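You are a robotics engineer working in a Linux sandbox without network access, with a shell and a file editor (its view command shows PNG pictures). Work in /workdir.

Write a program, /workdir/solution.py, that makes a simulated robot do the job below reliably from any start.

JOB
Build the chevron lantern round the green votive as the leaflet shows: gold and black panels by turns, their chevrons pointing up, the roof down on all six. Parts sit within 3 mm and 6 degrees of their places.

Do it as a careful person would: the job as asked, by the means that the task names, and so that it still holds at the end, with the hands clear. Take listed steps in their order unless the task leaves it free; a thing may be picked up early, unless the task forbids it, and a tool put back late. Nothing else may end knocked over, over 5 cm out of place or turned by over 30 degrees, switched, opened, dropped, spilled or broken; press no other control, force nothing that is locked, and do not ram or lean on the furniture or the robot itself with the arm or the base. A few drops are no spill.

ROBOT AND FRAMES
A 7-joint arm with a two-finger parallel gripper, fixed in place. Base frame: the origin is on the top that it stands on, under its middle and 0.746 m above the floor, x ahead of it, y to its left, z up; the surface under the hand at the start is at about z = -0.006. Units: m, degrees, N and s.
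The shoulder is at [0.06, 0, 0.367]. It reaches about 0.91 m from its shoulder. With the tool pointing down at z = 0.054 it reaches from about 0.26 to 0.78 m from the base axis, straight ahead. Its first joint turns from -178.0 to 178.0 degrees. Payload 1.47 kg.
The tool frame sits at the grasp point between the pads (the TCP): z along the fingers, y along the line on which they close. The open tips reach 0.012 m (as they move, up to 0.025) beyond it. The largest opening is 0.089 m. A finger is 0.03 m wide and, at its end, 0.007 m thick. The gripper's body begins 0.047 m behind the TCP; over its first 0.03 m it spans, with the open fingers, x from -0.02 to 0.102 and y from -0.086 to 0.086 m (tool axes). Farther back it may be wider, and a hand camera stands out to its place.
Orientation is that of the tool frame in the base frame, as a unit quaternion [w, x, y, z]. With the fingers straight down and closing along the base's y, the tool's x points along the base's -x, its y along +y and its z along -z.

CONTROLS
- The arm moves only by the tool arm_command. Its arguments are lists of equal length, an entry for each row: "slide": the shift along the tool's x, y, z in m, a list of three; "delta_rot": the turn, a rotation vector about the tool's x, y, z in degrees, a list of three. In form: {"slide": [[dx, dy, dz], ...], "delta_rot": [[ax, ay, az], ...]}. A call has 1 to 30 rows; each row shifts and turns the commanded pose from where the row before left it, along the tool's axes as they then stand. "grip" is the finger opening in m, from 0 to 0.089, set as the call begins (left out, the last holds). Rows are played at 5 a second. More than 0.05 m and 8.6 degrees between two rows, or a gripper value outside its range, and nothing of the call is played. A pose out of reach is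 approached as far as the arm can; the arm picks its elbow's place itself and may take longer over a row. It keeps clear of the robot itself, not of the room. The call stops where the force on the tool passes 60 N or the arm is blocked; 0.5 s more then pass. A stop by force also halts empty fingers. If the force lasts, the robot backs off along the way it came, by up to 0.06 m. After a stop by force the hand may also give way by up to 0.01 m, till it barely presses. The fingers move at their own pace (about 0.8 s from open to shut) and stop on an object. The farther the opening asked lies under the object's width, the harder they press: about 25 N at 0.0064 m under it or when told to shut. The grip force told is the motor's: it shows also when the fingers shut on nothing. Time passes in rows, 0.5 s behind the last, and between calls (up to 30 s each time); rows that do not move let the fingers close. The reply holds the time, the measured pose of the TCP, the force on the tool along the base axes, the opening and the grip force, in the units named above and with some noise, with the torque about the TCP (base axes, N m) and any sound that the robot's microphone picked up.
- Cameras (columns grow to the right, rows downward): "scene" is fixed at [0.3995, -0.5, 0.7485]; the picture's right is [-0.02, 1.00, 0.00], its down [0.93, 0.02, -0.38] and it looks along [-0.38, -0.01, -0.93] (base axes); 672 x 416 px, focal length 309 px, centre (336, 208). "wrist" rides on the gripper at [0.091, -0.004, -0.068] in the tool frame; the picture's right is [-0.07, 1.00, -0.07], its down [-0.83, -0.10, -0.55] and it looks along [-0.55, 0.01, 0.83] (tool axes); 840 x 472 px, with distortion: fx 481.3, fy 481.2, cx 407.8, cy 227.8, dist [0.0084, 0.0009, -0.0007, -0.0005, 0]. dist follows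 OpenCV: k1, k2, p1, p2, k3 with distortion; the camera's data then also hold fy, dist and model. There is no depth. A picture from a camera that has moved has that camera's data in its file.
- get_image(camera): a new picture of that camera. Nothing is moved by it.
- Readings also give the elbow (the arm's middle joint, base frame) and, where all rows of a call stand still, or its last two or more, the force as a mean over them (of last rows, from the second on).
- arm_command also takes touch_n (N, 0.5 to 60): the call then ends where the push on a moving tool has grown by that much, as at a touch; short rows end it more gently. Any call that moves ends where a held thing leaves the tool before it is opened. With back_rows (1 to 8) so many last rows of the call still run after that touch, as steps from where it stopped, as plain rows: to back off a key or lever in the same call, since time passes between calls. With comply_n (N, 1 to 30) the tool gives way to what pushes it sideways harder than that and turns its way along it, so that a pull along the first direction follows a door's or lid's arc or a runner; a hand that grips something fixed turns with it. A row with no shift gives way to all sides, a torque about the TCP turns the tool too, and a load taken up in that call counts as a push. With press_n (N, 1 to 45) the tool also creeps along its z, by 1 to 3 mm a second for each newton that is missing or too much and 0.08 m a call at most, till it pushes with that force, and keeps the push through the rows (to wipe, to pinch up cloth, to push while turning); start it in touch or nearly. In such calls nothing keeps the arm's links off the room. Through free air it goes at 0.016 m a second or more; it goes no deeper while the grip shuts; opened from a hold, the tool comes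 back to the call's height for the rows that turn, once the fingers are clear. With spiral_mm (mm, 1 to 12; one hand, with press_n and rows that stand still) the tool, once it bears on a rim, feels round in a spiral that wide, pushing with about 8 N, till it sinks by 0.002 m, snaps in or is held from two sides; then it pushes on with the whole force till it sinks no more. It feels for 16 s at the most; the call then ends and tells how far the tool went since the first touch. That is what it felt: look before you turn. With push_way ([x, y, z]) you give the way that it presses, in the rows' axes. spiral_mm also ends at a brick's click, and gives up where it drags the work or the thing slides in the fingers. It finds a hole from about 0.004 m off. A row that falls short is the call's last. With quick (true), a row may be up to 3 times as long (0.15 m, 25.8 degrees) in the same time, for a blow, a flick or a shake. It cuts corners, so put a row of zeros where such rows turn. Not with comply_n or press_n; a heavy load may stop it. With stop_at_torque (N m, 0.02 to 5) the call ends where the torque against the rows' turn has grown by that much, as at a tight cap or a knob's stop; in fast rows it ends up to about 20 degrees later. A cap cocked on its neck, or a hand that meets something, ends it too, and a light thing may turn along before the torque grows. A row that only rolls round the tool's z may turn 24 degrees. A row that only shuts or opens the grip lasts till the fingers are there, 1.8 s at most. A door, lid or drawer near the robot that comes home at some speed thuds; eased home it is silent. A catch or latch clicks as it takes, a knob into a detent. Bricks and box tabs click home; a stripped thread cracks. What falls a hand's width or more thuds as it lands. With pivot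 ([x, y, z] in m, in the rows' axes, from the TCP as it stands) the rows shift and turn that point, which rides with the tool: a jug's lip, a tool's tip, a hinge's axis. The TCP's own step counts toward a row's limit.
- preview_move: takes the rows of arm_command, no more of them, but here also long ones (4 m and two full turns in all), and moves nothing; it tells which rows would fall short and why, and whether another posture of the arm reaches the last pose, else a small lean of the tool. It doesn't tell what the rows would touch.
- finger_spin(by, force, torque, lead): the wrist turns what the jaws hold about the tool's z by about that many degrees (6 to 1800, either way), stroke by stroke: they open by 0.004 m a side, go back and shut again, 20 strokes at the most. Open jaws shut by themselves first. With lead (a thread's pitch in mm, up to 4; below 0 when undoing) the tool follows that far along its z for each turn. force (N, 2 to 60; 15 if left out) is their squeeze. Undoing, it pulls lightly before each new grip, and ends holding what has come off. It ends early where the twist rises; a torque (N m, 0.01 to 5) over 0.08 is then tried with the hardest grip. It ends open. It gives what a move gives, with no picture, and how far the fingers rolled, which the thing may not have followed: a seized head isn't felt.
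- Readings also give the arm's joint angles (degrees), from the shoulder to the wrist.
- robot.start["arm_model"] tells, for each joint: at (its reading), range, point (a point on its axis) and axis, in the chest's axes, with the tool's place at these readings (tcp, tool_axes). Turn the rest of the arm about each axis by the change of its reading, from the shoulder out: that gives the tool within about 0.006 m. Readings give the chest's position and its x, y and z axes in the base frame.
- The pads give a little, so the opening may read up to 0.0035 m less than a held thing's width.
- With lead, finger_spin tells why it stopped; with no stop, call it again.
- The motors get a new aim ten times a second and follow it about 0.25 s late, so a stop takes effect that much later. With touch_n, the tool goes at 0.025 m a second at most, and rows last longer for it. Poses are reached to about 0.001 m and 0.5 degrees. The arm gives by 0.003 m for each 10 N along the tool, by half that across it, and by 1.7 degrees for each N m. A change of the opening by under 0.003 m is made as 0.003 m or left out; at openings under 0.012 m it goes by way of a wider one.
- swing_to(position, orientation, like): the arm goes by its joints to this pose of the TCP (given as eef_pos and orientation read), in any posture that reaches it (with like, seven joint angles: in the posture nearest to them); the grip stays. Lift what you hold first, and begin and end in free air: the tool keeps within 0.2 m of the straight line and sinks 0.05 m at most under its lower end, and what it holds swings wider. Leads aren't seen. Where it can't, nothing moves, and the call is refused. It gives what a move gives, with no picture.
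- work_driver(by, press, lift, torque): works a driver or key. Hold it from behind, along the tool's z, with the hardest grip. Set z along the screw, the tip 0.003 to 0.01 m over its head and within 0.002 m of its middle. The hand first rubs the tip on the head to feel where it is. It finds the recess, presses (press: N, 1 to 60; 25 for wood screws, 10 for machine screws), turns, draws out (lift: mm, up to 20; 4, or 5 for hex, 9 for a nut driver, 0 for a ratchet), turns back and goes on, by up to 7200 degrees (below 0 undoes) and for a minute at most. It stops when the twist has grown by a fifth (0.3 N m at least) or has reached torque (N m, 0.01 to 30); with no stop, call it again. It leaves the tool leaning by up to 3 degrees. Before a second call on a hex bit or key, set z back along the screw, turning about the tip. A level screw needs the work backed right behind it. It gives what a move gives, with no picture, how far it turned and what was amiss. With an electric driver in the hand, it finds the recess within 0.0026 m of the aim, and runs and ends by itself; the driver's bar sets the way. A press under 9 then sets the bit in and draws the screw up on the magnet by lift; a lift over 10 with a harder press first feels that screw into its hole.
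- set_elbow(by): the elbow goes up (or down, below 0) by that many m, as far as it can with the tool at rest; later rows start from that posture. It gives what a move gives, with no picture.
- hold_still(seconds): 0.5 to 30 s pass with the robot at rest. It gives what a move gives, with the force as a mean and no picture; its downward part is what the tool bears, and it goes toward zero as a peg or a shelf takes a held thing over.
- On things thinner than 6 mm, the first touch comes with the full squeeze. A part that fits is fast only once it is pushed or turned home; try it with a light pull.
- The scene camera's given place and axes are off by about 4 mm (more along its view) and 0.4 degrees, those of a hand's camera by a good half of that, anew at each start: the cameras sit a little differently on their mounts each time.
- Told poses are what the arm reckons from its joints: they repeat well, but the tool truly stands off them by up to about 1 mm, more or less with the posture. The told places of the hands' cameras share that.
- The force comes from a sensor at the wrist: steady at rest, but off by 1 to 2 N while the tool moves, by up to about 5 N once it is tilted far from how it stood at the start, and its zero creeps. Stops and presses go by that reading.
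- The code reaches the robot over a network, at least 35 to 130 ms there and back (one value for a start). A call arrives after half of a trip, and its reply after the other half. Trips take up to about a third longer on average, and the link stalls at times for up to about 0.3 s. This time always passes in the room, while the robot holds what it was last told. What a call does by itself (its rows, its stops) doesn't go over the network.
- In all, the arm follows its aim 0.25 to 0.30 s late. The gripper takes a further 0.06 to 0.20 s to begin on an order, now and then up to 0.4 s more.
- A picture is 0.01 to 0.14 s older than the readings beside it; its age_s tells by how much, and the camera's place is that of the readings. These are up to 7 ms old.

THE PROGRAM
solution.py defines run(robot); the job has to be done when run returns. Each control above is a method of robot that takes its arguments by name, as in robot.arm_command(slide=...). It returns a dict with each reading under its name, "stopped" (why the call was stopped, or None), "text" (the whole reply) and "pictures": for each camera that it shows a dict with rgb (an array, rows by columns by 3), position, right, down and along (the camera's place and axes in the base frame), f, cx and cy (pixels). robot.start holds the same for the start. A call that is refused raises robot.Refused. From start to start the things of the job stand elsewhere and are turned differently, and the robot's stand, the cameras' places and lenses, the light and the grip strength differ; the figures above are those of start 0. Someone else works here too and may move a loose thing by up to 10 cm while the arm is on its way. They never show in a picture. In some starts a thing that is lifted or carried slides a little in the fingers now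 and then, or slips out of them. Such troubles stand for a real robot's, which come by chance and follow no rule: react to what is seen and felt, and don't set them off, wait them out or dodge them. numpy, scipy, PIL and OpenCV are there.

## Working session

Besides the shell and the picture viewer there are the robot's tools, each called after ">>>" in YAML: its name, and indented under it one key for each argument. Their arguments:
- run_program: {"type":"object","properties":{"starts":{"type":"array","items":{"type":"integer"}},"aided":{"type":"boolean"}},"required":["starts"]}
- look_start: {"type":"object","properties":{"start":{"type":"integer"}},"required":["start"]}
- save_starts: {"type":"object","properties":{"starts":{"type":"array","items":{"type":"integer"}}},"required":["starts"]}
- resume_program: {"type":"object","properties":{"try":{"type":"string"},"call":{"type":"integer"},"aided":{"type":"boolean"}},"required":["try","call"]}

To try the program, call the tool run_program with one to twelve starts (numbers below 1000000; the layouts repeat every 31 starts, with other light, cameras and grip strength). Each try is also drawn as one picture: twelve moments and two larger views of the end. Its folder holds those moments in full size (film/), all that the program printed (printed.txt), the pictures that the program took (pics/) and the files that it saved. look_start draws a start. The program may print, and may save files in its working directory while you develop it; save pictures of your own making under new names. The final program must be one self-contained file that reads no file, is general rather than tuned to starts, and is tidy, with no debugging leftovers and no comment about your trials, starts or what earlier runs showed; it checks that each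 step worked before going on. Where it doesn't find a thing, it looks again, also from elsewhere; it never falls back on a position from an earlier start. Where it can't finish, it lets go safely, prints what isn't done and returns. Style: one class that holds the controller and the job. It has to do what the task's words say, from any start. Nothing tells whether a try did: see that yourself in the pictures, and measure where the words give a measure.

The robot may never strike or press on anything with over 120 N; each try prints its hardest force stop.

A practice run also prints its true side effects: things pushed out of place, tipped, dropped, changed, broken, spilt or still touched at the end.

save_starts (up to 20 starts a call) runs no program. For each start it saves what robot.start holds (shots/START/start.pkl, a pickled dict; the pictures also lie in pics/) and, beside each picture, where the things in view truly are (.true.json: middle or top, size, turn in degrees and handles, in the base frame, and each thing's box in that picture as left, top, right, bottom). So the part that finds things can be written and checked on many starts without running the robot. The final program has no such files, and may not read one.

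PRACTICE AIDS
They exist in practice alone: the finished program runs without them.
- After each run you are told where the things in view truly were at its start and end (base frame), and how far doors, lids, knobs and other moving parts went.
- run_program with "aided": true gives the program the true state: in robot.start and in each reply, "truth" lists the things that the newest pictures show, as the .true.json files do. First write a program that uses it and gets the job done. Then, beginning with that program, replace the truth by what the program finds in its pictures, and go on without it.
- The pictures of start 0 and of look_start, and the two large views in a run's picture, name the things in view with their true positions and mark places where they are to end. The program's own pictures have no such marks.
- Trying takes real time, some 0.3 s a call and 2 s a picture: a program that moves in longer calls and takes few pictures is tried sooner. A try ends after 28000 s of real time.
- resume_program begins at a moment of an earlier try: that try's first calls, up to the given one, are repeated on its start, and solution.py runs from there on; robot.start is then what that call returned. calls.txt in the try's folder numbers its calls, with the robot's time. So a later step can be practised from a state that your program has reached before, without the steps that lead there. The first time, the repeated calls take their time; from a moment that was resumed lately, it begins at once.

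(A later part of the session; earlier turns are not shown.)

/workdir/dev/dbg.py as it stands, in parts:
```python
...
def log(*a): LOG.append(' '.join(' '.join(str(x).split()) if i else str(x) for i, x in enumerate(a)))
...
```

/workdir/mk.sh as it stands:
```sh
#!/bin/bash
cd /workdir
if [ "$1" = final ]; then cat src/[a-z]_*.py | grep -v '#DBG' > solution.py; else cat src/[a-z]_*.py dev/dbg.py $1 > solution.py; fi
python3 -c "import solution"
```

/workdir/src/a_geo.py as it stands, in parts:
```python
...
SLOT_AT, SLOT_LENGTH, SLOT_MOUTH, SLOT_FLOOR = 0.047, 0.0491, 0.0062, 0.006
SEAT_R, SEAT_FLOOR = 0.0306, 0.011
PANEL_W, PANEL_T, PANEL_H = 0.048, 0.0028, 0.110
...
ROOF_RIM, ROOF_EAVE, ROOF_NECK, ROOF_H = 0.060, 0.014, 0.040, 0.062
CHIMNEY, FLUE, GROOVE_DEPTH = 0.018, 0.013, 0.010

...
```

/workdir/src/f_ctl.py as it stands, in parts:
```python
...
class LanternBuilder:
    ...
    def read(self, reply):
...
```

```bash
cd /workdir && grep -v '^  look' $(ls -d runs/* | tail -1)/log.txt
```

```text
#5 wrist
  cand base [([0.204, -0.43], 0.71, 1.0), ([-0.087, -0.381], 0.39, 0.46), ([-0.471, -0.057], 0.11, 0.29), ([-0.268, -0.021], 0.0, 0.0)]
found base [ 204.1 -429.5 -5. ] yaw 19.83 tilt 0.00 k 1.0751 sup 1.00 seen 0.61 rms 0.15
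#7 wrist
#9 wrist
#11 wrist
#13 wrist
calib [ 207.1 -429.5 -4.8] yaw 19.82 tilt 0.00 k 1.0743 sup 0.98 seen 0.95 rms 0.18 [-1.83 -0.25 0.45 -0.06 -0.18 -0.07]
#15 wrist
  cand votive [([0.17, -0.256], 0.95, 0.95), ([0.114, -0.257], 0.02, 0.1), ([0.223, -0.234], 0.02, 0.07)]
found votive [ 169.9 -256.3 -4.8] yaw 0.00 tilt 0.00 k 1.0743 sup 0.95 seen 1.00 rms 0.36
#17 wrist
  refit votive [ 170.3 -257.1 -4.6] yaw 0.00 tilt 0.00 k 1.0743 sup 0.85 seen 1.00 rms 0.55 moved [ 0.44 -0.75 0.17 0. 0. 0. ]
votive gap 0.0595 [-0.1 -0.2 -0.1] [-0.18 0.25 0.21 0.16 0.03 -0.03]
#22 wrist
  refit base [ 206.9 -429.5 -4.9] yaw 19.82 tilt 0.00 k 1.0743 sup 0.99 seen 0.67 rms 0.12 moved [-0.24 0.03 -0.12 0. 0. 0. ]
held votive [ 207.3 -429. 95.9] yaw -71.24 tilt 0.24 k 1.0743 sup 0.63 seen 0.53 rms 0.65 [-0.57 -0.05 1.42 0.01 0.29 0. ]
   STOP t48 stopped in row 16: the force on the tool changed by as much as was ask None
votive down at [ 0.00930829 -0.31648196 9.11281888 -0.1303161 -0.09308293 -84.74269974]
#27 wrist
  refit base [ 207.1 -429.3 -4.8] yaw 19.83 tilt 0.00 k 1.0743 sup 0.99 seen 0.67 rms 0.11 moved [0.26 0.13 0.07 0. 0. 0.01]
seated votive [ 207.4 -429.8 5.5] yaw 19.83 tilt 0.00 k 1.0743 sup 0.81 seen 1.00 rms 0.54 [ 0.09 -0.57 10.33 0. 0. 0. ]
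#29 wrist
  cand holder [([0.376, -0.521], 0.61, 1.0), ([0.393, -0.46], 0.22, 0.37), ([0.334, -0.509], 0.16, 0.35), ([0.353, -0.536], 0.1, 0.32)]
#31 wrist
  cand holder [([0.376, -0.521], 0.86, 0.86), ([0.395, -0.449], 0.3, 0.43), ([0.314, -0.505], 0.16, 0.29), ([0.437, -0.54], 0.15, 0.26)]
found holder [ 375.6 -520.8 -5.1] yaw 74.27 tilt 0.00 k 1.0732 sup 0.86 seen 1.00 rms 0.40
#33 wrist
  refit holder [ 375.6 -520.8 -5.1] yaw 74.27 tilt 0.00 k 1.0732 sup 0.85 seen 1.00 rms 0.39 moved [-0.01 0. -0.02 0. 0. 0. ]
   panel holder 0 [(0.14, -2.3), (0.08, -0.1), (0.27, 3.0)] seen 0.77
   panel holder 1 [(0.0, -2.6), (0.0, 0.0), (0.0, 2.6)] seen 0.76
   panel holder 2 [(0.14, -2.6), (0.28, -0.4), (0.08, 2.4)] seen 0.78
   panel holder 3 [(0.13, -2.4), (0.13, -0.0), (0.3, 3.0)] seen 0.76
   panel holder 4 [(0.01, -2.7), (0.0, 0.0), (0.0, 2.6)] seen 0.76
   panel holder 5 [(0.11, -2.7), (0.3, -0.5), (0.13, 2.4)] seen 0.78
   panel holder 0 [(0.6, -2.8), (0.54, 0.1), (0.49, 1.8)] seen 0.77
   panel holder 1 [(0.98, -2.7), (0.75, -0.3), (0.41, 2.2)] seen 0.76
   panel holder 2 [(0.85, -2.5), (0.45, 0.1), (0.68, 2.5)] seen 0.78
   panel holder 3 [(0.77, -2.7), (0.52, 0.1), (0.41, 1.8)] seen 0.78
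   panel holder 4 [(0.66, -2.7), (0.61, 0.5), (0.38, 2.1)] seen 0.77
   panel holder 5 [(0.65, -2.5), (0.34, -0.5), (0.37, 2.6)] seen 0.78
yellow [1.07 0.14 0.31 1.17 1.19 0.27]
#37 wrist
  refit holder [ 375.5 -520.8 -4.8] yaw 164.34 tilt 0.00 k 1.0732 sup 0.96 seen 0.66 rms 0.35 moved [ 0.11 -0.02 0.33 0. 0. 0.07]
   panel holder 0 [(0.9, -2.5), (0.55, -0.0), (0.43, 2.6)] seen 0.80
yellow gold 0.6051849126815796
panel gap 0.0031 [-0.3 0.2 -0.1] [-0.2 0.03 0.35 0.02 0.11 -0.03]
#43 wrist
held panel [ 182.4 -362.5 42.1] yaw -159.95 tilt 0.22 k 1.0743 sup 0.88 seen 0.60 rms 0.48 [ 0.12 0.22 0.05 -0.1 0.06 0.1 ]
  refit base [ 207.4 -429.7 -5.1] yaw 19.82 tilt 0.00 k 1.0743 sup 1.00 seen 0.70 rms 0.11 moved [ 0.16 -0.45 -0.25 0. 0. -0. ]
 B None [ 0. 0. -0.2] [ 0.19 -0.04 -0.11 0.1 0.25 -0.1 ]
 C [ 1.2 0.3 -0.2] [-0.45 0.03 0.24 0.12 0.13 -0.1 ]
   STOP t91 stopped in row 22: the force on the tool changed by as much as was ask None
 down at [ 0.54 -0.15 -0.39 0.08 0.02 0.04] [-0.4 -0.2 0.4]
#50 wrist
  refit base [ 207.2 -429.6 -5. ] yaw 19.88 tilt 0.00 k 1.0743 sup 1.00 seen 0.65 rms 0.12 moved [-0.13 0.15 0.1 0. 0. 0.06]
   panel base 0 [(0.14, -2.6), (0.93, 0.2), (0.38, 2.4)] seen 0.81
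stands [-0.07 -0.11 0.02 0.16 -0. -0.1 ]
#54 wrist
  refit holder [ 375.7 -520.8 -4.7] yaw 164.27 tilt 0.00 k 1.0732 sup 1.00 seen 0.30 rms 0.13 moved [-0.27 -0.02 0.1 0. 0. -0.08]
   panel holder 3 [(0.9, -2.5), (0.38, -0.1), (0.28, 2.5)] seen 0.80
yellow gold 0.4885765314102173
panel gap 0.0031 [-0.1 -0.3 -0.1] [-0.26 0.23 0.24 -0.03 -0.23 -0.1 ]
#60 wrist
held panel [ 161.8 -484.2 42.7] yaw -39.67 tilt 0.18 k 1.0743 sup 0.79 seen 0.60 rms 0.59 [ 0.03 -0.2 0.09 -0.16 -0.03 0.44]
  refit base [ 207.1 -429.7 -4.9] yaw 19.89 tilt 0.00 k 1.0743 sup 0.99 seen 0.70 rms 0.12 moved [-0.14 -0.04 0.09 0. 0. 0.01]
 B None [ 0. -0.4 -0.2] [-0.19 -0.32 -0.12 0.14 0.04 -0.04]
 C [-0.5 0.2 -0.4] [ 0.19 0.23 0.23 0.14 0.04 -0.04]
   STOP t124 stopped in row 22: the force on the tool changed by as much as was ask None
 down at [ 0.62 0.01 -0.2 -0.05 0.01 0.12] [0.3 0.1 0.3]
#67 wrist
  refit base [ 207.1 -429.6 -4.8] yaw 19.88 tilt 0.00 k 1.0743 sup 0.97 seen 0.65 rms 0.21 moved [-0.01 0.07 0.11 0. 0. -0. ]
   panel base 2 [(0.36, -2.7), (0.4, 0.2), (0.29, 2.3)] seen 0.80
stands [-0.43 0.2 -0.03 0.22 -0. -0.15]
#71 wrist
  refit holder [ 375.7 -520.8 -4.9] yaw 164.31 tilt 0.00 k 1.0732 sup 1.00 seen 0.41 rms 0.11 moved [ 0.01 0.01 -0.22 0. 0. 0.05]
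   panel holder 4 [(0.95, -2.5), (0.39, -0.1), (0.28, 2.6)] seen 0.80
yellow gold 0.597807765007019
panel gap 0.0031 [ 0.3 -0.2 0.4] [ 0.13 -0.13 -0.08 0.02 0.11 0.19]
#77 wrist
held panel [ 276.7 -442.3 42.7] yaw -99.69 tilt 0.06 k 1.0743 sup 0.93 seen 0.59 rms 0.43 [-0.06 0.2 0.09 -0.13 -0.03 0.17]
  refit base [ 207.1 -429.6 -4.6] yaw 19.90 tilt 0.00 k 1.0743 sup 0.87 seen 0.57 rms 0.25 moved [0.06 0.03 0.2 0. 0. 0.02]
 B None [-0.1 0.2 -0.2] [ 0.38 0.23 -0.14 0. 0.01 -0.03]
 C [ 0.2 0.4 -0.4] [-0.05 0.29 0.09 0.07 -0.08 -0.03]
   STOP t155 stopped in row 22: the force on the tool changed by as much as was ask None
 down at [ 0.54 -0.06 0.34 -0.02 -0.11 -0.15] [-0.1 0.4 -0.2]
#84 wrist
  refit base [ 207.3 -429.6 -4.6] yaw 19.87 tilt 0.00 k 1.0743 sup 0.94 seen 0.48 rms 0.16 moved [ 0.13 -0.1 -0.06 0. 0. -0.03]
   panel base 4 [(0.32, -2.4), (0.93, -0.1), (0.17, 2.5)] seen 0.80
stands [ 0.16 0.1 0.01 -0.14 0. -0.09]
#88 wrist
  refit holder [ 375.5 -520.6 -5. ] yaw 164.34 tilt 0.00 k 1.0732 sup 0.99 seen 0.72 rms 0.27 moved [ 0.27 -0.13 -0.09 0. 0. 0.03]
   panel holder 1 [(0.92, -2.5), (0.52, 0.0), (0.34, 2.8)] seen 0.80
yellow black 0.22012925148010254
panel gap 0.0031 [ 0.2 -0.1 0. ] [-0.06 0.08 0.23 0.1 -0.13 0.08]
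#94 wrist
held panel [ 138. -417. 42.9] yaw -100.12 tilt 0.19 k 1.0743 sup 0.91 seen 0.60 rms 0.43 [ 0.17 0.32 0.11 -0.04 0.01 -0.03]
  refit base [ 207.5 -429.4 -4.8] yaw 19.86 tilt 0.00 k 1.0743 sup 1.00 seen 0.37 rms 0.12 moved [ 0.27 0.09 -0.19 0. 0. -0.01]
 B None [-0.4 0.1 0.1] [-0.03 0.05 0.16 0.12 0.09 -0.1 ]
 C [ 0.2 0.1 -0.1] [-0.45 0.21 0.38 0.12 0.09 -0.1 ]
   STOP t187 stopped in row 22: the force on the tool changed by as much as was ask None
 down at [ 0.55 0.03 0.08 0.05 -0.05 0. ] [-0.5 -0.4 0.6]
#101 wrist
  refit base [ 206.9 -429.6 -4.7] yaw 19.84 tilt 0.00 k 1.0743 sup 0.99 seen 0.32 rms 0.13 moved [-0.61 0.01 0.09 0. 0. -0.02]
   panel base 1 [(0.14, -2.7), (0.38, -0.1), (0.48, 3.0)] seen 0.79
stands [-0.46 0.33 -0.04 3.02 -0. -0.33]
#105 wrist
  refit holder [ 376.1 -520.8 -4.8] yaw 164.30 tilt 0.00 k 1.0732 sup 1.00 seen 0.53 rms 0.15 moved [-0.63 -0.01 0.18 0. 0. -0.04]
   panel holder 5 [(0.96, -2.5), (0.34, -0.1), (0.21, 2.5)] seen 0.80
yellow black 0.10569393634796143
panel gap 0.0031 [ 0.1 -0.1 0.4] [ 0.44 0.1 0.21 0.1 -0.13 0.04]
#111 wrist
held panel [ 230.2 -496.4 42.6] yaw -159.98 tilt 0.20 k 1.0743 sup 0.91 seen 0.60 rms 0.35 [0.46 0.39 0.07 0. 0.06 0.05]
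  refit base [ 207.2 -429.6 -4.7] yaw 19.88 tilt 0.00 k 1.0743 sup 0.94 seen 0.29 rms 0.19 moved [ 0.22 -0.1 0.01 0. 0. 0.04]
 B None [ 0.1 0. -0.3] [-0.16 -0.1 0.4 -0.04 -0.12 -0.09]
 C [ 0.3 -0.3 -0.3] [ 0.02 -0.05 0.37 -0.04 -0.12 -0.09]
   STOP t221 stopped in row 22: the force on the tool changed by as much as was ask None
 down at [ 0.36 -0.42 0. -0.06 -0.1 0.03] [-0.3 0. 0.3]
#118 wrist
  refit base [ 207.5 -429.8 -4.7] yaw 19.91 tilt 0.00 k 1.0743 sup 0.98 seen 0.26 rms 0.20 moved [ 0.24 -0.24 -0.02 0. 0. 0.03]
   panel base 3 [(0.25, -2.2), (0.46, -0.0), (0.35, 2.5)] seen 0.80
stands [ 0.31 0. -0.03 -0.03 0.01 -0.02]
#122 wrist
  refit holder [ 375.3 -520.9 -5. ] yaw 164.29 tilt 0.00 k 1.0732 sup 0.99 seen 0.90 rms 0.28 moved [ 0.68 0.36 -0.19 0. 0. -0.01]
   panel holder 2 [(0.95, -2.5), (0.53, 0.1), (0.36, 2.8)] seen 0.80
yellow black 0.29804861545562744
panel gap 0.0031 [0.4 0.1 0.4] [-0.03 0.08 0.22 0.11 -0.02 -0.08]
#128 wrist
held panel [ 253.1 -375.8 42.3] yaw -39.77 tilt 0.04 k 1.0743 sup 0.90 seen 0.59 rms 0.49 [ 0.25 0.2 0.09 -0.06 0.01 0.36]
  refit base [ 207. -429.7 -4.9] yaw 19.91 tilt 0.00 k 1.0743 sup 0.86 seen 0.27 rms 0.26 moved [-0.37 0.26 -0.16 0. 0. 0. ]
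 B None [0. 0.3 0. ] [ 0.01 -0.05 -0.17 -0.07 0.03 -0.02]
 C [-0.1 0.1 -0.3] [-0.21 0.09 0.25 -0.11 -0.07 -0.02]
   STOP t253 stopped in row 21: the force on the tool changed by as much as was ask None
 down at [ 0.73 0.06 0.02 -0.15 -0.09 -0.02] [0.1 0. 0.2]
#135 wrist
  refit base [ 207.3 -429.5 -4.8] yaw 19.91 tilt 0.00 k 1.0743 sup 0.95 seen 0.24 rms 0.15 moved [ 0.31 0.08 0.13 0. 0. -0.01]
   panel base 5 [(0.18, -2.9), (0.38, -0.1), (0.31, 2.5)] seen 0.80
stands [ 0.79 -0.02 -0.07 -0.09 0.02 -0.05]
#137 wrist
  cand roof [([-0.086, -0.378], 0.95, 0.95), ([0.207, -0.421], 0.43, 0.52), ([-0.044, -0.583], 0.15, 0.23), ([0.013, -0.231], 0.0, 0.0)]
found roof [ -86. -378.4 -4.8] yaw 25.10 tilt 0.00 k 1.0741 sup 0.95 seen 0.96 rms 0.16
roof lean 0
#139 wrist
  refit roof [ -86.3 -378.9 -4.8] yaw 25.13 tilt 0.00 k 1.0741 sup 0.88 seen 0.87 rms 0.20 moved [-0.47 -0.32 0.04 0. 0. 0.02]
roof lean 0
roof gap 0.0385 [-0.1 -0.3 -0.1] [ 0.22 -0.18 0.38 0.08 0.08 0.07]
#144 wrist
held roof [ 207.3 -430.1 149.5] yaw 20.03 tilt 0.30 k 1.0743 sup 0.81 seen 0.75 rms 0.17 [ 0.47 -0.19 0.13 -0.12 0.16 0. ]
   STOP t279 stopped in row 19: the force on the tool changed by as much as was ask None
roof down at [ 0.3 -0.08 11.66 -0.07 0.18 -0.18] [ 0.2 -0.4 0.6]
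#149 wrist
roof sits [ 206.7 -430.3 107.8] yaw 20.06 tilt 0.09 k 1.0743 sup 0.81 seen 0.87 rms 0.30 [ -0.54 -0.43 -11.97 -0.05 0.07 0.14]
```

View /workdir/runs/011_start0/film.png

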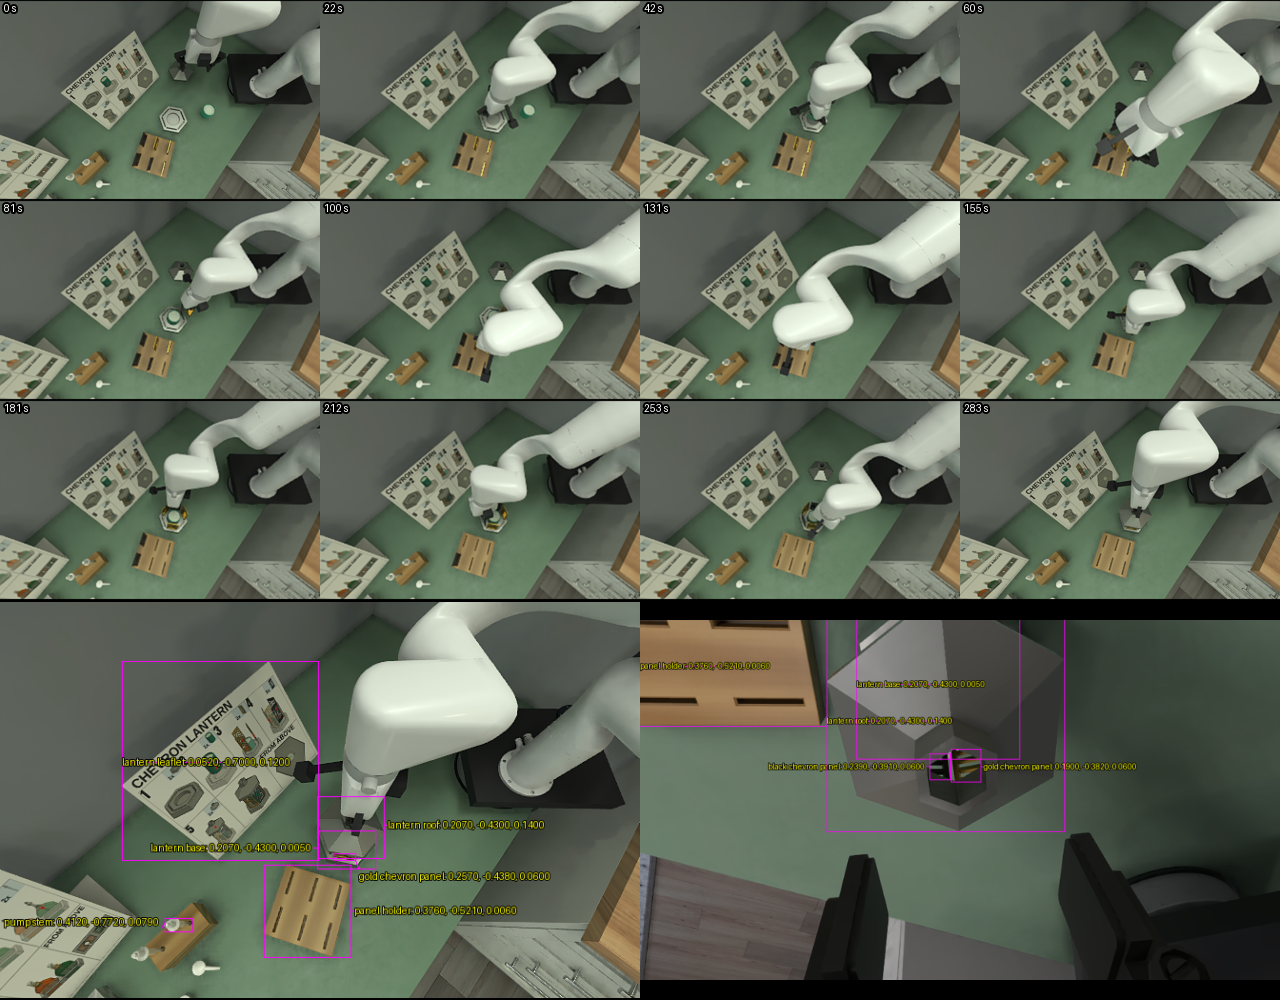

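```bash
cd /workdir; ls runs/011_start0 runs/011_start0/film; ls runs/011_start0/pics | tail -5; python3 -c "
import pickle,json
c=pickle.load(open('runs/011_start0/rec.pkl','rb'))
print(json.dumps(c[-1][2]['truth'])[:3000])
"
```

```text
runs/011_start0:
calls.txt
film
film.png
log.txt
pics
printed.txt
rec.pkl
solution.py

runs/011_start0/film:
00_0s.png
01_22s.png
02_42s.png
03_60s.png
04_81s.png
05_100s.png
06_131s.png
07_155s.png
08_181s.png
09_212s.png
10_253s.png
11_283s.png
170_wrist.png
176_wrist.json
176_wrist.png
182_wrist.json
182_wrist.png
[{"name": "green votive", "centre": [0.207, -0.43, 0.038], "size": [0.06, 0.06, 0.069], "yaw": 13.0, "tilt": 0, "foot_top_z": [0.004, 0.072]}, {"name": "gold chevron panel", "centre": [0.174, -0.468, 0.06], "size": [0.052, 0.003, 0.118], "yaw": 140.0, "tilt": 0, "foot_top_z": [0.001, 0.119]}, {"name": "black chevron panel", "centre": [0.157, -0.42, 0.06], "size": [0.052, 0.003, 0.118], "yaw": 80.0, "tilt": 0, "foot_top_z": [0.001, 0.119]}, {"name": "gold chevron panel", "centre": [0.257, -0.438, 0.06], "size": [0.052, 0.003, 0.118], "yaw": 80.0, "tilt": 0, "foot_top_z": [0.001, 0.119]}, {"name": "black chevron panel", "centre": [0.239, -0.391, 0.06], "size": [0.052, 0.003, 0.118], "yaw": 140.0, "tilt": 0, "foot_top_z": [0.001, 0.119]}, {"name": "gold chevron panel", "centre": [0.19, -0.382, 0.06], "size": [0.052, 0.003, 0.118], "yaw": 20.0, "tilt": 0, "foot_top_z": [0.001, 0.119]}, {"name": "black chevron panel", "centre": [0.225, -0.477, 0.06], "size": [0.052, 0.003, 0.118], "yaw": 20.0, "tilt": 0, "foot_top_z": [0.001, 0.119]}, {"name": "lantern roof", "centre": [0.207, -0.43, 0.14], "size": [0.149, 0.129, 0.067], "yaw": 20.0, "tilt": 0, "foot_top_z": [0.107, 0.173]}, {"name": "lantern base", "centre": [0.207, -0.43, 0.005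], "size": [0.154, 0.133, 0.023], "yaw": 140.0, "tilt": 0, "foot_top_z": [-0.006, 0.017]}, {"name": "panel holder", "centre": [0.376, -0.521, 0.006], "size": [0.161, 0.161, 0.024], "yaw": 164.0, "tilt": 0, "foot_top_z": [-0.006, 0.018]}, {"name": "lantern leaflet", "centre": [0.052, -0.7, 0.12], "size": [0.399, 0.183, 0.252], "yaw": 142.0, "tilt": 0, "foot_top_z": [-0.006, 0.246]}, {"name": "pump stem", "centre": [0.412, -0.772, 0.079], "size": [0.024, 0.024, 0.158], "yaw": 137.0, "tilt": 1, "foot_top_z": [0.0, 0.159]}]
```

```bash
cd /workdir && sed -i 's/SEAT_R, SEAT_FLOOR = 0.0306, 0.011/SEAT_R, SEAT_FLOOR = 0.0306, 0.009/; s/CHIMNEY, FLUE, GROOVE_DEPTH = 0.018, 0.013, 0.010/CHIMNEY, FLUE, GROOVE_DEPTH = 0.018, 0.013, 0.011/' src/a_geo.py && ./mk.sh && cat > dev/ev.py <<'E'
import pickle,sys,glob,numpy as np
def judge(T):
    b=[t for t in T if t['name']=='lantern base']
    if not b: return 'no base in truth'
    b=b[0]; k=b['size'][0]/0.14318; c=np.array(b['centre'][:2]); z=b['foot_top_z'][0]; out=[]; ok=True
    P=[]
    for t in T:
        d=np.array(t['centre'][:2])-c; r=np.linalg.norm(d); h=(t['foot_top_z'][0]-z)
        if t['name']=='green votive':
            g=r<0.003 and abs(h-0.009*k)<0.002 and t['tilt']<3; ok&=g; out.append('vot r%.1f h%.1f t%d'%(r*1e3,(h-0.009*k)*1e3,t['tilt']))
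        elif t['name']=='lantern roof':
            g=r<0.003 and abs(h-0.105*k)<0.0025 and t['tilt']<3; ok&=g; out.append('roof r%.1f h%.1f t%d y%.0f'%(r*1e3,(h-0.105*k)*1e3,t['tilt'],(t['yaw']-b['yaw']+30)%60-30))
        elif 'chevron panel' in t['name']:
            g=abs(r-0.047*k)<0.003 and abs(h-0.006*k)<0.002 and t['tilt']<5; ok&=g
            P.append((np.arctan2(d[1],d[0]),t['name'][0]+('%d'%t['tilt'] if g else '!(r%.0f h%.0f t%d)'%(r*1e3,h*1e3,t['tilt']))))
    P=[p for _,p in sorted(P)]
    ok&=len(P)==6 and all(P[i][0]!=P[i-1][0] for i in range(6)) and len(out)==2
    return ('OK  ' if ok else 'BAD ')+' | '.join(out)+' | '+' '.join(P)
for d in sorted(glob.glob('/workdir/runs/*'))[-int(sys.argv[1]):]:
    try: c=pickle.load(open(d+'/rec.pkl','rb'))
    except Exception as e: print(d,e); continue
    R=[o for _,_,o in c if isinstance(o,dict)]
    T=[o['truth'] for o in R if 'truth' in o]
    L=open(d+'/log.txt').read().strip().split('\n')
    print(d.split('/')[-1], 't%.0f'%[o['time'] for o in R if 'time' in o][-1], judge(T[-1]) if T else 'unaided')
    for l in L:
        if l.startswith(('!','REFUSED','Runtime','Refused')) or 'Error' in l: print('      ',l[:170])
E
python3 dev/ev.py 1
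```

```text
011_start0 t283 OK  vot r0.0 h0.3 t0 | roof r0.0 h0.1 t0 y0 | g0 b0 g0 b0 g0 b0
```

>>> run_program:
  starts: [1,2,3,7,8,9,10,11]
  aided: true

```text
start 1: the program ran to its end; ended at 64 s after 36 calls; force stops 0; side effects: none; picture: runs/012_start1/film.png
truly, at the start (base frame, m): green votive middle [0.057, -0.659, 0.027], turned 50.0 degrees; gold chevron panel middle [0.07, -0.212, 0.058], turned -79.0 degrees; black chevron panel middle [0.128, -0.201, 0.058], turned -79.0 degrees; gold chevron panel middle [0.145, -0.286, 0.058], turned -79.0 degrees; black chevron panel middle [0.187, -0.189, 0.058], turned -79.0 degrees; gold chevron panel middle [0.086, -0.297, 0.058], turned -79.0 degrees; black chevron panel middle [0.203, -0.274, 0.058], turned -79.0 degrees; lantern roof middle [0.244, -0.731, 0.026], turned -16.0 degrees; lantern leaflet middle [0.434, -0.447, 0.118], turned -100.0 degrees; panel holder middle [0.134, -0.244, 0.004], turned -79.0 degrees; lantern base middle [0.134, -0.492, 0.004], turned -113.0 degrees; pump stem middle [0.315, -0.071, 0.071], turned -99.0 degrees; pump stem middle [0.324, -0.008, 0.071], turned -99.0 degrees; pump head middle [0.178, -0.076, 0.003], turned -109.0 degrees; pump holder middle [0.32, -0.04, 0.021], turned -99.0 degrees
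truly, at the end (base frame, m): green votive middle [0.134, -0.493, 0.037], turned 59.0 degrees; gold chevron panel middle [0.07, -0.212, 0.058], turned -79.0 degrees; black chevron panel middle [0.128, -0.201, 0.058], turned -79.0 degrees; gold chevron panel middle [0.145, -0.286, 0.058], turned -79.0 degrees; black chevron panel middle [0.187, -0.189, 0.058], turned -79.0 degrees; gold chevron panel middle [0.086, -0.297, 0.058], turned -79.0 degrees; black chevron panel middle [0.203, -0.274, 0.058], turned -79.0 degrees; lantern roof middle [0.244, -0.731, 0.026], turned -16.0 degrees; panel holder middle [0.134, -0.244, 0.004], turned -79.0 degrees; pump head middle [0.178, -0.076, 0.003], turned -109.0 degrees; pump stem middle [0.315, -0.071, 0.071], turned -99.0 degrees; pump head middle [0.188, 0.039, 0.003], turned -131.0 degrees; pump stem middle [0.324, -0.008, 0.071], turned -99.0 degrees; lantern base middle [0.134, -0.492, 0.004], turned -113.0 degrees; pump holder middle [0.32, -0.04, 0.021], turned -99.0 degrees; lantern leaflet middle [0.434, -0.447, 0.118], turned -100.0 degrees
o = getattr(s.r, n)(**kw)
             ~~~~~~~~~~~~~~~^^^^^^
           ~~~~~~~~~~~~^^
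Refused: it found no way there; nothing moved

start 2: the program ran to its end; ended at 286 s after 158 calls; force stops 0; side effects: none; picture: runs/012_start2/film.png
truly, at the start (base frame, m): green votive middle [0.689, -0.033, 0.031], turned 29.0 degrees; gold chevron panel middle [0.352, 0.178, 0.06], turned -8.0 degrees; black chevron panel middle [0.359, 0.232, 0.06], turned -8.0 degrees; gold chevron panel middle [0.438, 0.22, 0.06], turned -8.0 degrees; black chevron panel middle [0.43, 0.166, 0.06], turned -8.0 degrees; gold chevron panel middle [0.367, 0.286, 0.06], turned -8.0 degrees; black chevron panel middle [0.446, 0.275, 0.06], turned -8.0 degrees; lantern roof middle [0.838, 0.11, 0.03], turned 158.0 degrees; panel holder middle [0.399, 0.224, 0.01], turned -8.0 degrees; pump stem middle [0.224, 0.274, 0.074], turned 16.0 degrees; lantern base middle [0.671, 0.09, 0.01], turned 18.0 degrees; pump head middle [0.145, 0.163, 0.01], turned -7.0 degrees; pump holder middle [0.195, 0.266, 0.027], turned 16.0 degrees
truly, at the end (base frame, m): green votive middle [0.673, 0.091, 0.04], turned 41.0 degrees; gold chevron panel middle [0.641, 0.056, 0.06], turned -42.0 degrees; black chevron panel middle [0.626, 0.1, 0.06], turned 78.0 degrees; black chevron panel middle [0.687, 0.046, 0.06], turned 18.0 degrees; lantern roof middle [0.673, 0.091, 0.135], turned 139.0 degrees; lantern base middle [0.672, 0.091, 0.01], turned 18.0 degrees; lantern leaflet middle [0.699, 0.405, 0.125], turned -1.0 degrees; panel holder middle [0.399, 0.224, 0.01], turned -8.0 degrees

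start 3: the program ran to its end; ended at 285 s after 152 calls; force stops 0; side effects: none; picture: runs/012_start3/film.png
truly, at the start (base frame, m): green votive middle [0.573, 0.164, 0.025], turned 25.0 degrees; gold chevron panel middle [0.238, 0.221, 0.055], turned 17.0 degrees; black chevron panel middle [0.222, 0.275, 0.055], turned 17.0 degrees; gold chevron panel middle [0.3, 0.298, 0.055], turned 17.0 degrees; black chevron panel middle [0.316, 0.244, 0.055], turned 17.0 degrees; gold chevron panel middle [0.206, 0.329, 0.055], turned 17.0 degrees; black chevron panel middle [0.284, 0.352, 0.055], turned 17.0 degrees; lantern roof middle [0.711, 0.389, 0.024], turned 76.0 degrees; lantern leaflet middle [0.438, 0.577, 0.134], turned 8.0 degrees; panel holder middle [0.262, 0.284, 0.004], turned 17.0 degrees; pump stem middle [0.077, 0.348, 0.075], turned 45.0 degrees; lantern base middle [0.526, 0.35, 0.003], turned -22.0 degrees; pump stem middle [0.029, 0.301, 0.075], turned 45.0 degrees; pump holder middle [0.053, 0.325, 0.023], turned 45.0 degrees; pump head middle [0.091, 0.215, 0.004], turned -26.0 degrees
truly, at the end (base frame, m): green votive middle [0.527, 0.35, 0.034], turned 44.0 degrees; gold chevron panel middle [0.508, 0.305, 0.055], turned -22.0 degrees; black chevron panel middle [0.544, 0.395, 0.055], turned -22.0 degrees; gold chevron panel middle [0.497, 0.387, 0.055], turned 38.0 degrees; black chevron panel middle [0.479, 0.343, 0.055], turned 98.0 degrees; lantern roof middle [0.527, 0.35, 0.132], turned 98.0 degrees; lantern base middle [0.526, 0.35, 0.003], turned -22.0 degrees; lantern leaflet middle [0.438, 0.577, 0.134], turned 8.0 degrees; panel holder middle [0.262, 0.284, 0.004], turned 17.0 degrees

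start 7: the program ran to its end; ended at 284 s after 153 calls; force stops 0; side effects: none; picture: runs/012_start7/film.png
truly, at the start (base frame, m): green votive middle [0.523, 0.045, 0.026], turned -51.0 degrees; gold chevron panel middle [0.264, 0.224, 0.058], turned 18.0 degrees; black chevron panel middle [0.164, 0.254, 0.058], turned 18.0 degrees; gold chevron panel middle [0.246, 0.281, 0.058], turned 18.0 degrees; black chevron panel middle [0.182, 0.198, 0.058], turned 18.0 degrees; gold chevron panel middle [0.145, 0.31, 0.058], turned 18.0 degrees; black chevron panel middle [0.227, 0.337, 0.058], turned 18.0 degrees; lantern roof middle [0.693, 0.369, 0.025], turned -2.0 degrees; lantern base middle [0.422, 0.207, 0.003], turned -4.0 degrees; kitchen scale middle [0.82, -0.347, 0.171], turned -81.0 degrees
truly, at the end (base frame, m): green votive middle [0.423, 0.209, 0.036], turned -26.0 degrees; gold chevron panel middle [0.467, 0.228, 0.058], turned 116.0 degrees; black chevron panel middle [0.376, 0.184, 0.058], turned 116.0 degrees; gold chevron panel middle [0.418, 0.157, 0.058], turned -4.0 degrees; black chevron panel middle [0.426, 0.256, 0.058], turned -4.0 degrees; gold chevron panel middle [0.379, 0.237, 0.058], turned 56.0 degrees; black chevron panel middle [0.463, 0.179, 0.058], turned 56.0 degrees; lantern roof middle [0.693, 0.369, 0.025], turned -2.0 degrees

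start 8: the program ran to its end; ended at 80 s after 41 calls; force stops 0; side effects: none; picture: runs/012_start8/film.png
truly, at the start (base frame, m): green votive middle [0.664, -0.062, 0.027], turned -147.0 degrees; gold chevron panel middle [0.343, 0.086, 0.055], turned -27.0 degrees; black chevron panel middle [0.319, 0.039, 0.055], turned -27.0 degrees; gold chevron panel middle [0.251, 0.073, 0.055], turned -27.0 degrees; black chevron panel middle [0.228, 0.026, 0.055], turned -27.0 degrees; gold chevron panel middle [0.296, -0.008, 0.055], turned -27.0 degrees; black chevron panel middle [0.274, 0.12, 0.055], turned -27.0 degrees; lantern roof middle [0.751, 0.078, 0.026], turned -44.0 degrees; lantern base middle [0.517, 0.016, 0.007], turned -43.0 degrees; panel holder middle [0.284, 0.054, 0.007], turned -27.0 degrees; lantern leaflet middle [0.504, 0.363, 0.126], turned -15.0 degrees
truly, at the end (base frame, m): green votive middle [0.518, 0.016, 0.036], turned -139.0 degrees; gold chevron panel middle [0.343, 0.086, 0.055], turned -27.0 degrees; black chevron panel middle [0.319, 0.039, 0.055], turned -27.0 degrees; gold chevron panel middle [0.251, 0.073, 0.055], turned -27.0 degrees; black chevron panel middle [0.228, 0.026, 0.055], turned -27.0 degrees; gold chevron panel middle [0.296, -0.008, 0.055], turned -27.0 degrees; black chevron panel middle [0.274, 0.12, 0.055], turned -27.0 degrees; lantern roof middle [0.751, 0.078, 0.026], turned -44.0 degrees; panel holder middle [0.284, 0.054, 0.007], turned -27.0 degrees; pump stem middle [0.131, 0.269, 0.083], turned -2.0 degrees; pump head middle [0.091, 0.144, 0.009], turned -53.0 degrees; pump holder middle [0.096, 0.27, 0.028], turned -2.0 degrees; lantern base middle [0.517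, 0.016, 0.007], turned -43.0 degrees; lantern leaflet middle [0.504, 0.363, 0.126], turned -15.0 degrees
), colour)
                            ~~~~~~~~~~~~~~~^^^^^^^^
  File "solution.py", line 756, in pick_panel
    self.swing(self.aim)
    ~~~~~~~~~~^^^^^^^^^^
  File "solution.py", line 514, in swing
    raise RuntimeError("a needed pose is out of reach")
RuntimeError: a needed pose is out of reach

start 9: the program ran to its end; ended at 236 s after 128 calls; force stops 0; side effects: none; picture: runs/012_start9/film.png
truly, at the start (base frame, m): green votive middle [0.449, -0.255, 0.022], turned -138.0 degrees; gold chevron panel middle [0.332, -0.054, 0.05], turned -49.0 degrees; black chevron panel middle [0.282, 0.005, 0.05], turned -49.0 degrees; gold chevron panel middle [0.373, -0.019, 0.05], turned -49.0 degrees; black chevron panel middle [0.322, 0.039, 0.05], turned -49.0 degrees; gold chevron panel middle [0.292, -0.089, 0.05], turned -49.0 degrees; black chevron panel middle [0.242, -0.03, 0.05], turned -49.0 degrees; lantern roof middle [0.724, -0.119, 0.021], turned -96.0 degrees; panel holder middle [0.305, -0.026, 0.002], turned -49.0 degrees; lantern base middle [0.506, -0.103, 0.001], turned -36.0 degrees
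truly, at the end (base frame, m): green votive middle [0.511, -0.259, 0.022], turned -136.0 degrees; gold chevron panel middle [0.479, -0.14, 0.05], turned -37.0 degrees; black chevron panel middle [0.524, -0.145, 0.05], turned 23.0 degrees; gold chevron panel middle [0.487, -0.061, 0.05], turned 23.0 degrees; black chevron panel middle [0.46, -0.098, 0.05], turned -97.0 degrees; gold chevron panel middle [0.552, -0.108, 0.05], turned -97.0 degrees; black chevron panel middle [0.242, -0.03, 0.05], turned -49.0 degrees; lantern roof middle [0.724, -0.119, 0.021], turned -96.0 degrees; panel holder middle [0.305, -0.026, 0.002], turned -49.0 degrees; pump head middle [0.154, 0.163, 0.003], turned -72.0 degrees; pump stem middle [0.258, 0.236, 0.079], turned -49.0 degrees; pump stem middle [0.212, 0.29, 0.079], turned -49.0 degrees; lantern base middle [0.506, -0.104, 0.001], turned -37.0 degrees; pump holder middle [0.235, 0.263, 0.023], turned -49.0 degrees; pump head middle [0.123, 0.229, 0.003], turned -66.0 degrees
), colour)
                            ~~~~~~~~~~~~~~~^^^^^^^^
  File "solution.py", line 756, in pick_panel
    self.swing(self.aim)
    ~~~~~~~~~~^^^^^^^^^^
  File "solution.py", line 514, in swing
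    raise RuntimeError("a needed pose is out of reach")
RuntimeError: a needed pose is out of reach

start 10: the program ran to its end; ended at 277 s after 159 calls; force stops 0; side effects: none; picture: runs/012_start10/film.png
truly, at the start (base frame, m): green votive middle [0.693, 0.047, 0.032], turned -165.0 degrees; gold chevron panel middle [0.278, 0.191, 0.062], turned 0.0 degrees; black chevron panel middle [0.278, 0.249, 0.062], turned 0.0 degrees; gold chevron panel middle [0.362, 0.307, 0.062], turned 0.0 degrees; black chevron panel middle [0.278, 0.307, 0.062], turned 0.0 degrees; gold chevron panel middle [0.362, 0.191, 0.062], turned 0.0 degrees; black chevron panel middle [0.362, 0.249, 0.062], turned 0.0 degrees; lantern roof middle [0.772, 0.344, 0.03], turned 7.0 degrees; pump stem middle [0.073, 0.362, 0.076], turned -34.0 degrees; panel holder middle [0.32, 0.247, 0.009], turned 0.0 degrees; lantern leaflet middle [0.52, 0.548, 0.139], turned -1.0 degrees; pump holder middle [0.099, 0.345, 0.027], turned -34.0 degrees; lantern base middle [0.533, 0.299, 0.009], turned -36.0 degrees
truly, at the end (base frame, m): green votive middle [0.534, 0.3, 0.041], turned -137.0 degrees; gold chevron panel middle [0.582, 0.294, 0.062], turned 84.0 degrees; black chevron panel middle [0.562, 0.341, 0.062], turned -36.0 degrees; gold chevron panel middle [0.505, 0.261, 0.062], turned -36.0 degrees; black chevron panel middle [0.485, 0.303, 0.062], turned 84.0 degrees; gold chevron panel middle [0.513, 0.343, 0.062], turned 24.0 degrees; black chevron panel middle [0.554, 0.254, 0.062], turned 24.0 degrees; lantern roof middle [0.772, 0.344, 0.03], turned 7.0 degrees

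start 11: the program ran to its end; ended at 282 s after 158 calls; force stops 0; side effects: none; picture: runs/012_start11/film.png
truly, at the start (base frame, m): green votive middle [0.65, 0.112, 0.028], turned 123.0 degrees; gold chevron panel middle [0.29, 0.254, 0.056], turned -23.0 degrees; black chevron panel middle [0.31, 0.302, 0.056], turned -23.0 degrees; gold chevron panel middle [0.379, 0.272, 0.056], turned -23.0 degrees; black chevron panel middle [0.331, 0.349, 0.056], turned -23.0 degrees; gold chevron panel middle [0.359, 0.225, 0.056], turned -23.0 degrees; black chevron panel middle [0.399, 0.319, 0.056], turned -23.0 degrees; lantern roof middle [0.677, 0.314, 0.027], turned 1.0 degrees; lantern base middle [0.522, 0.17, 0.008], turned 27.0 degrees
truly, at the end (base frame, m): green votive middle [0.523, 0.17, 0.037], turned 133.0 degrees; gold chevron panel middle [0.498, 0.133, 0.056], turned -33.0 degrees; black chevron panel middle [0.477, 0.172, 0.056], turned 87.0 degrees; gold chevron panel middle [0.565, 0.167, 0.056], turned 87.0 degrees; black chevron panel middle [0.542, 0.13, 0.056], turned 27.0 degrees; gold chevron panel middle [0.503, 0.208, 0.056], turned 27.0 degrees; black chevron panel middle [0.546, 0.207, 0.056], turned -33.0 degrees; lantern roof middle [0.677, 0.314, 0.027], turned 1.0 degrees; lantern leaflet middle [0.477, 0.502, 0.13], turned 1.0 degrees; lantern base middle [0.522, 0.17, 0.008], turned 27.0 degrees
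```

```bash
cd /workdir; python3 dev/ev.py 8
```

```text
012_start1 t64 BAD vot r1.0 h0.3 t0 | roof r263.1 h-113.7 t0 y-23 | b!(r229 h7 t2) b!(r308 h7 t2) g!(r206 h7 t2) b!(r291 h7 t2) g!(r287 h7 t2) g!(r201 h7 t2)
       REFUSED swing_to it found no way there; nothing moved
       Refused: it found no way there; nothing moved
012_start10 t277 no base in truth
012_start11 t282 BAD vot r1.0 h0.6 t0 | roof r211.6 h-98.3 t0 y-26 | g0 b0 g1 b0 g2 b1
012_start2 t286 OK  vot r1.0 h0.0 t0 | roof r1.0 h0.1 t0 y1 | g0 b0 g0 b0 g0 b0
012_start3 t285 OK  vot r1.0 h-0.2 t0 | roof r1.0 h-0.1 t0 y0 | b0 g0 b0 g0 b0 g0
012_start7 t284 no base in truth
012_start8 t80 BAD vot r1.0 h-0.6 t0 | roof r242.1 h-100.5 t0 y-1 | g!(r222 h5 t3) b!(r264 h5 t3) g!(r188 h5 t3) g!(r272 h5 t3) b!(r199 h5 t3) b!(r289 h5 t3)
           raise RuntimeError("a needed pose is out of reach")
       RuntimeError: a needed pose is out of reach
012_start9 t236 BAD vot r155.1 h-8.7 t0 | roof r218.5 h-101.9 t0 y1 | g0 b0 g0 g2 b!(r274 h6 t3) b2
           raise RuntimeError("a needed pose is out of reach")
       RuntimeError: a needed pose is out of reach
```

```bash
cd /workdir && for s in 7 10 11; do echo == $s; grep -v '^  look' runs/012_start$s/log.txt | grep -A30 'found roof' | cut -c1-170; done; echo == 9; grep -v '^  look' runs/012_start9/log.txt | grep -A12 'found votive' | cut -c1-170; for s in 2 3; do grep 'roof' runs/012_start$s/log.txt | tail -6| cut -c1-170; done
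```

```text
== 7
found roof [693.4 369.8 -8.4] yaw -1.92 tilt 0.00 k 1.0803 sup 0.75 seen 1.00 rms 0.26
roof lean 8
#143 wrist
  refit roof [692.7 369.6 -8.4] yaw -1.90 tilt 0.00 k 1.0803 sup 0.88 seen 1.00 rms 0.19 moved [-0.72 -0.19 -0.05 0. 0. 0.02]
roof lean 8
roof gap 0.0 [ 0.2 -0.6 0.4] [ 23.35 -2.71 -194.75 -0.43 1.54 1.64]
#148 wrist
held roof [691. 368.9 92.8] yaw -1.93 tilt 0.71 k 1.0808 sup 0.22 seen 1.00 rms 0.51 [ 0.31 1.76 3.85 -0.77 0.14 0.03]
roof down at [267.21 123.74 125.95 0.08 0.04 -2.1 ] [ 0.1 -0.6 0.5]
#153 wrist
roof sits [419.5 211.4 105.2] yaw -2.77 tilt 0.55 k 1.0808 sup 0.36 seen 0.11 rms 0.75 [ -3.26 3.45 -12.22 -0.54 -0.1 1.28]
== 10
found roof [772. 343.6 -2.8] yaw 6.48 tilt 0.00 k 1.0559 sup 0.87 seen 1.00 rms 0.25
roof lean 24
#149 wrist
  refit roof [772.4 342.1 -3. ] yaw 6.53 tilt 0.00 k 1.0559 sup 0.80 seen 0.58 rms 0.29 moved [ 0.22 -1.49 -0.14 0. 0. 0.05]
roof lean 24
roof gap 0.0 [ 0.2 -0.2 -0.2] [ 124.7 277.99 -151.81 -6.16 0.68 14.01]
#154 wrist
held roof [771.8 344.4 89.2] yaw 6.26 tilt 1.44 k 1.0575 sup 0.10 seen 1.00 rms 0.81 [ 0.95 2.15 -2.31 -1.18 -0.54 -0.27]
roof down at [110.37 21.94 132.05 -7.48 0.89 16.54] [ 0.1 -0.1 0.2]
#159 wrist
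roof sits [533.2 299. 108.7] yaw 24.39 tilt 0.00 k 1.0575 sup 0.00 seen 0.00 rms 0.00 [ 0. 0. -11.63 -0. 0. -0. ]
== 11
found roof [676.1 313.6 -1.3] yaw 1.05 tilt 0.00 k 0.9416 sup 0.84 seen 1.00 rms 0.34
roof lean 0
#148 wrist
  refit roof [676. 313.8 -1.4] yaw 1.03 tilt 0.00 k 0.9416 sup 0.89 seen 0.80 rms 0.35 moved [-0.07 0.19 -0.13 0. 0. -0.02]
roof lean 0
roof gap 0.0 [ 0.9 -0.4 0.2] [ -1.65 0.57 -196.44 0.45 1.15 -1.03]
#153 wrist
held roof [675.3 311.4 93.2] yaw 1.61 tilt 0.39 k 0.9422 sup 0.08 seen 0.88 rms 0.78 [ 1.9 0.09 1.62 -0.14 -0.47 0.56]
roof down at [198.65 -57.9 67.91 -0.58 0.32 25.69] [ 0.7 -0.4 0.4]
#158 wrist
roof sits [522.6 173.1 92.5] yaw 24.94 tilt 8.33 k 0.9422 sup 0.37 seen 0.54 rms 0.70 [ 2.23 2.88 -15.88 3.69 -7.47 -1.53]
== 9
found votive [ 448.9 -255.3 -9.4] yaw 0.00 tilt 0.00 k 0.9716 sup 0.78 seen 1.00 rms 0.52
#28 wrist
  refit votive [ 449.1 -255.2 -9.6] yaw 0.00 tilt 0.00 k 0.9716 sup 0.74 seen 1.00 rms 0.63 moved [ 0.22 0.13 -0.21 0. 0. 0. ]
   STOP t60 stopped in row 6: the force on the tool changed by as much as was aske None
votive gap 0.0 [0.2 0.3 0.1] [ 0.12 -0.53 -28.29 0.14 0.08 -0. ]
#33 wrist
  refit base [ 506.5 -103.8 -8.8] yaw 23.48 tilt 0.00 k 0.9719 sup 1.00 seen 0.73 rms 0.25 moved [-0.01 -0.24 0.5 0. 0. 0.02]
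held votive [ 506.8 -103.4 92.8] yaw -13.09 tilt 1.72 k 0.9719 sup 0.08 seen 0.54 rms 0.74 [ 0.29 0.13 1.8 0.01 -1.81 -0. ]
votive down at [ -0.06173505 0.55561544 0.30867525 0. 0.10289175 -37.63780156]
#38 wrist
  refit base [ 506.3 -103.6 -9.3] yaw 23.46 tilt 0.00 k 0.9719 sup 1.00 seen 0.77 rms 0.25 moved [-0.13 0.22 -0.5 0. 0. -0.02]
seated votive [ 506.2 -103.7 -0.7] yaw 23.46 tilt 0.00 k 0.9719 sup 0.22 seen 1.00 rms 0.81 [-0.07 -0.03 8.63 0. 0. 0. ]
#40 wrist
  refit roof [837.7 109.7 -1.8] yaw 37.73 tilt 0.00 k 1.0032 sup 0.72 seen 0.92 rms 0.25 moved [-0.86 0.34 0.4 0. 0. 0.01]
roof lean 24
roof gap 0.036 [-0.3 0.4 0.6] [-0.17 -0.13 -0.22 -0.21 0.09 0.11]
held roof [672.2 90.7 144.9] yaw 18.62 tilt 0.20 k 1.0046 sup 0.85 seen 0.63 rms 0.26 [-0.55 -0.06 0.57 -0.2 0.01 -0.01]
roof down at [-4.44 0.42 10.88 -0.15 -0.02 -0.2 ] [0.3 0.9 0.6]
roof sits [672.9 90.9 102.9] yaw 18.63 tilt 0.06 k 1.0046 sup 0.79 seen 0.92 rms 0.22 [ 0.39 -0.07 -12.06 -0.02 -0.06 0.12]
  refit roof [711.3 388.7 -8.8] yaw 16.37 tilt 0.00 k 1.0232 sup 0.85 seen 0.97 rms 0.22 moved [-0.54 -0.35 -0.19 0. 0. -0.02]
roof lean 16
roof gap 0.0366 [-0.8 -0.3 -0.3] [-0.16 -0.2 0.12 0.05 -0.08 -0.11]
held roof [526.5 349.2 140.6] yaw 38.34 tilt 0.14 k 1.0231 sup 0.84 seen 0.70 rms 0.18 [-0.29 0.41 0.27 0.12 0.1 0.05]
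roof down at [-2.93 -0.18 10.9 0.07 -0.1 -0.16] [-0.2 0.2 -1.7]
roof sits [527. 349.6 98.6] yaw 38.35 tilt 0.07 k 1.0231 sup 0.81 seen 0.97 rms 0.16 [ 0.55 -0.4 -11.64 -0.06 0.04 0.16]
```

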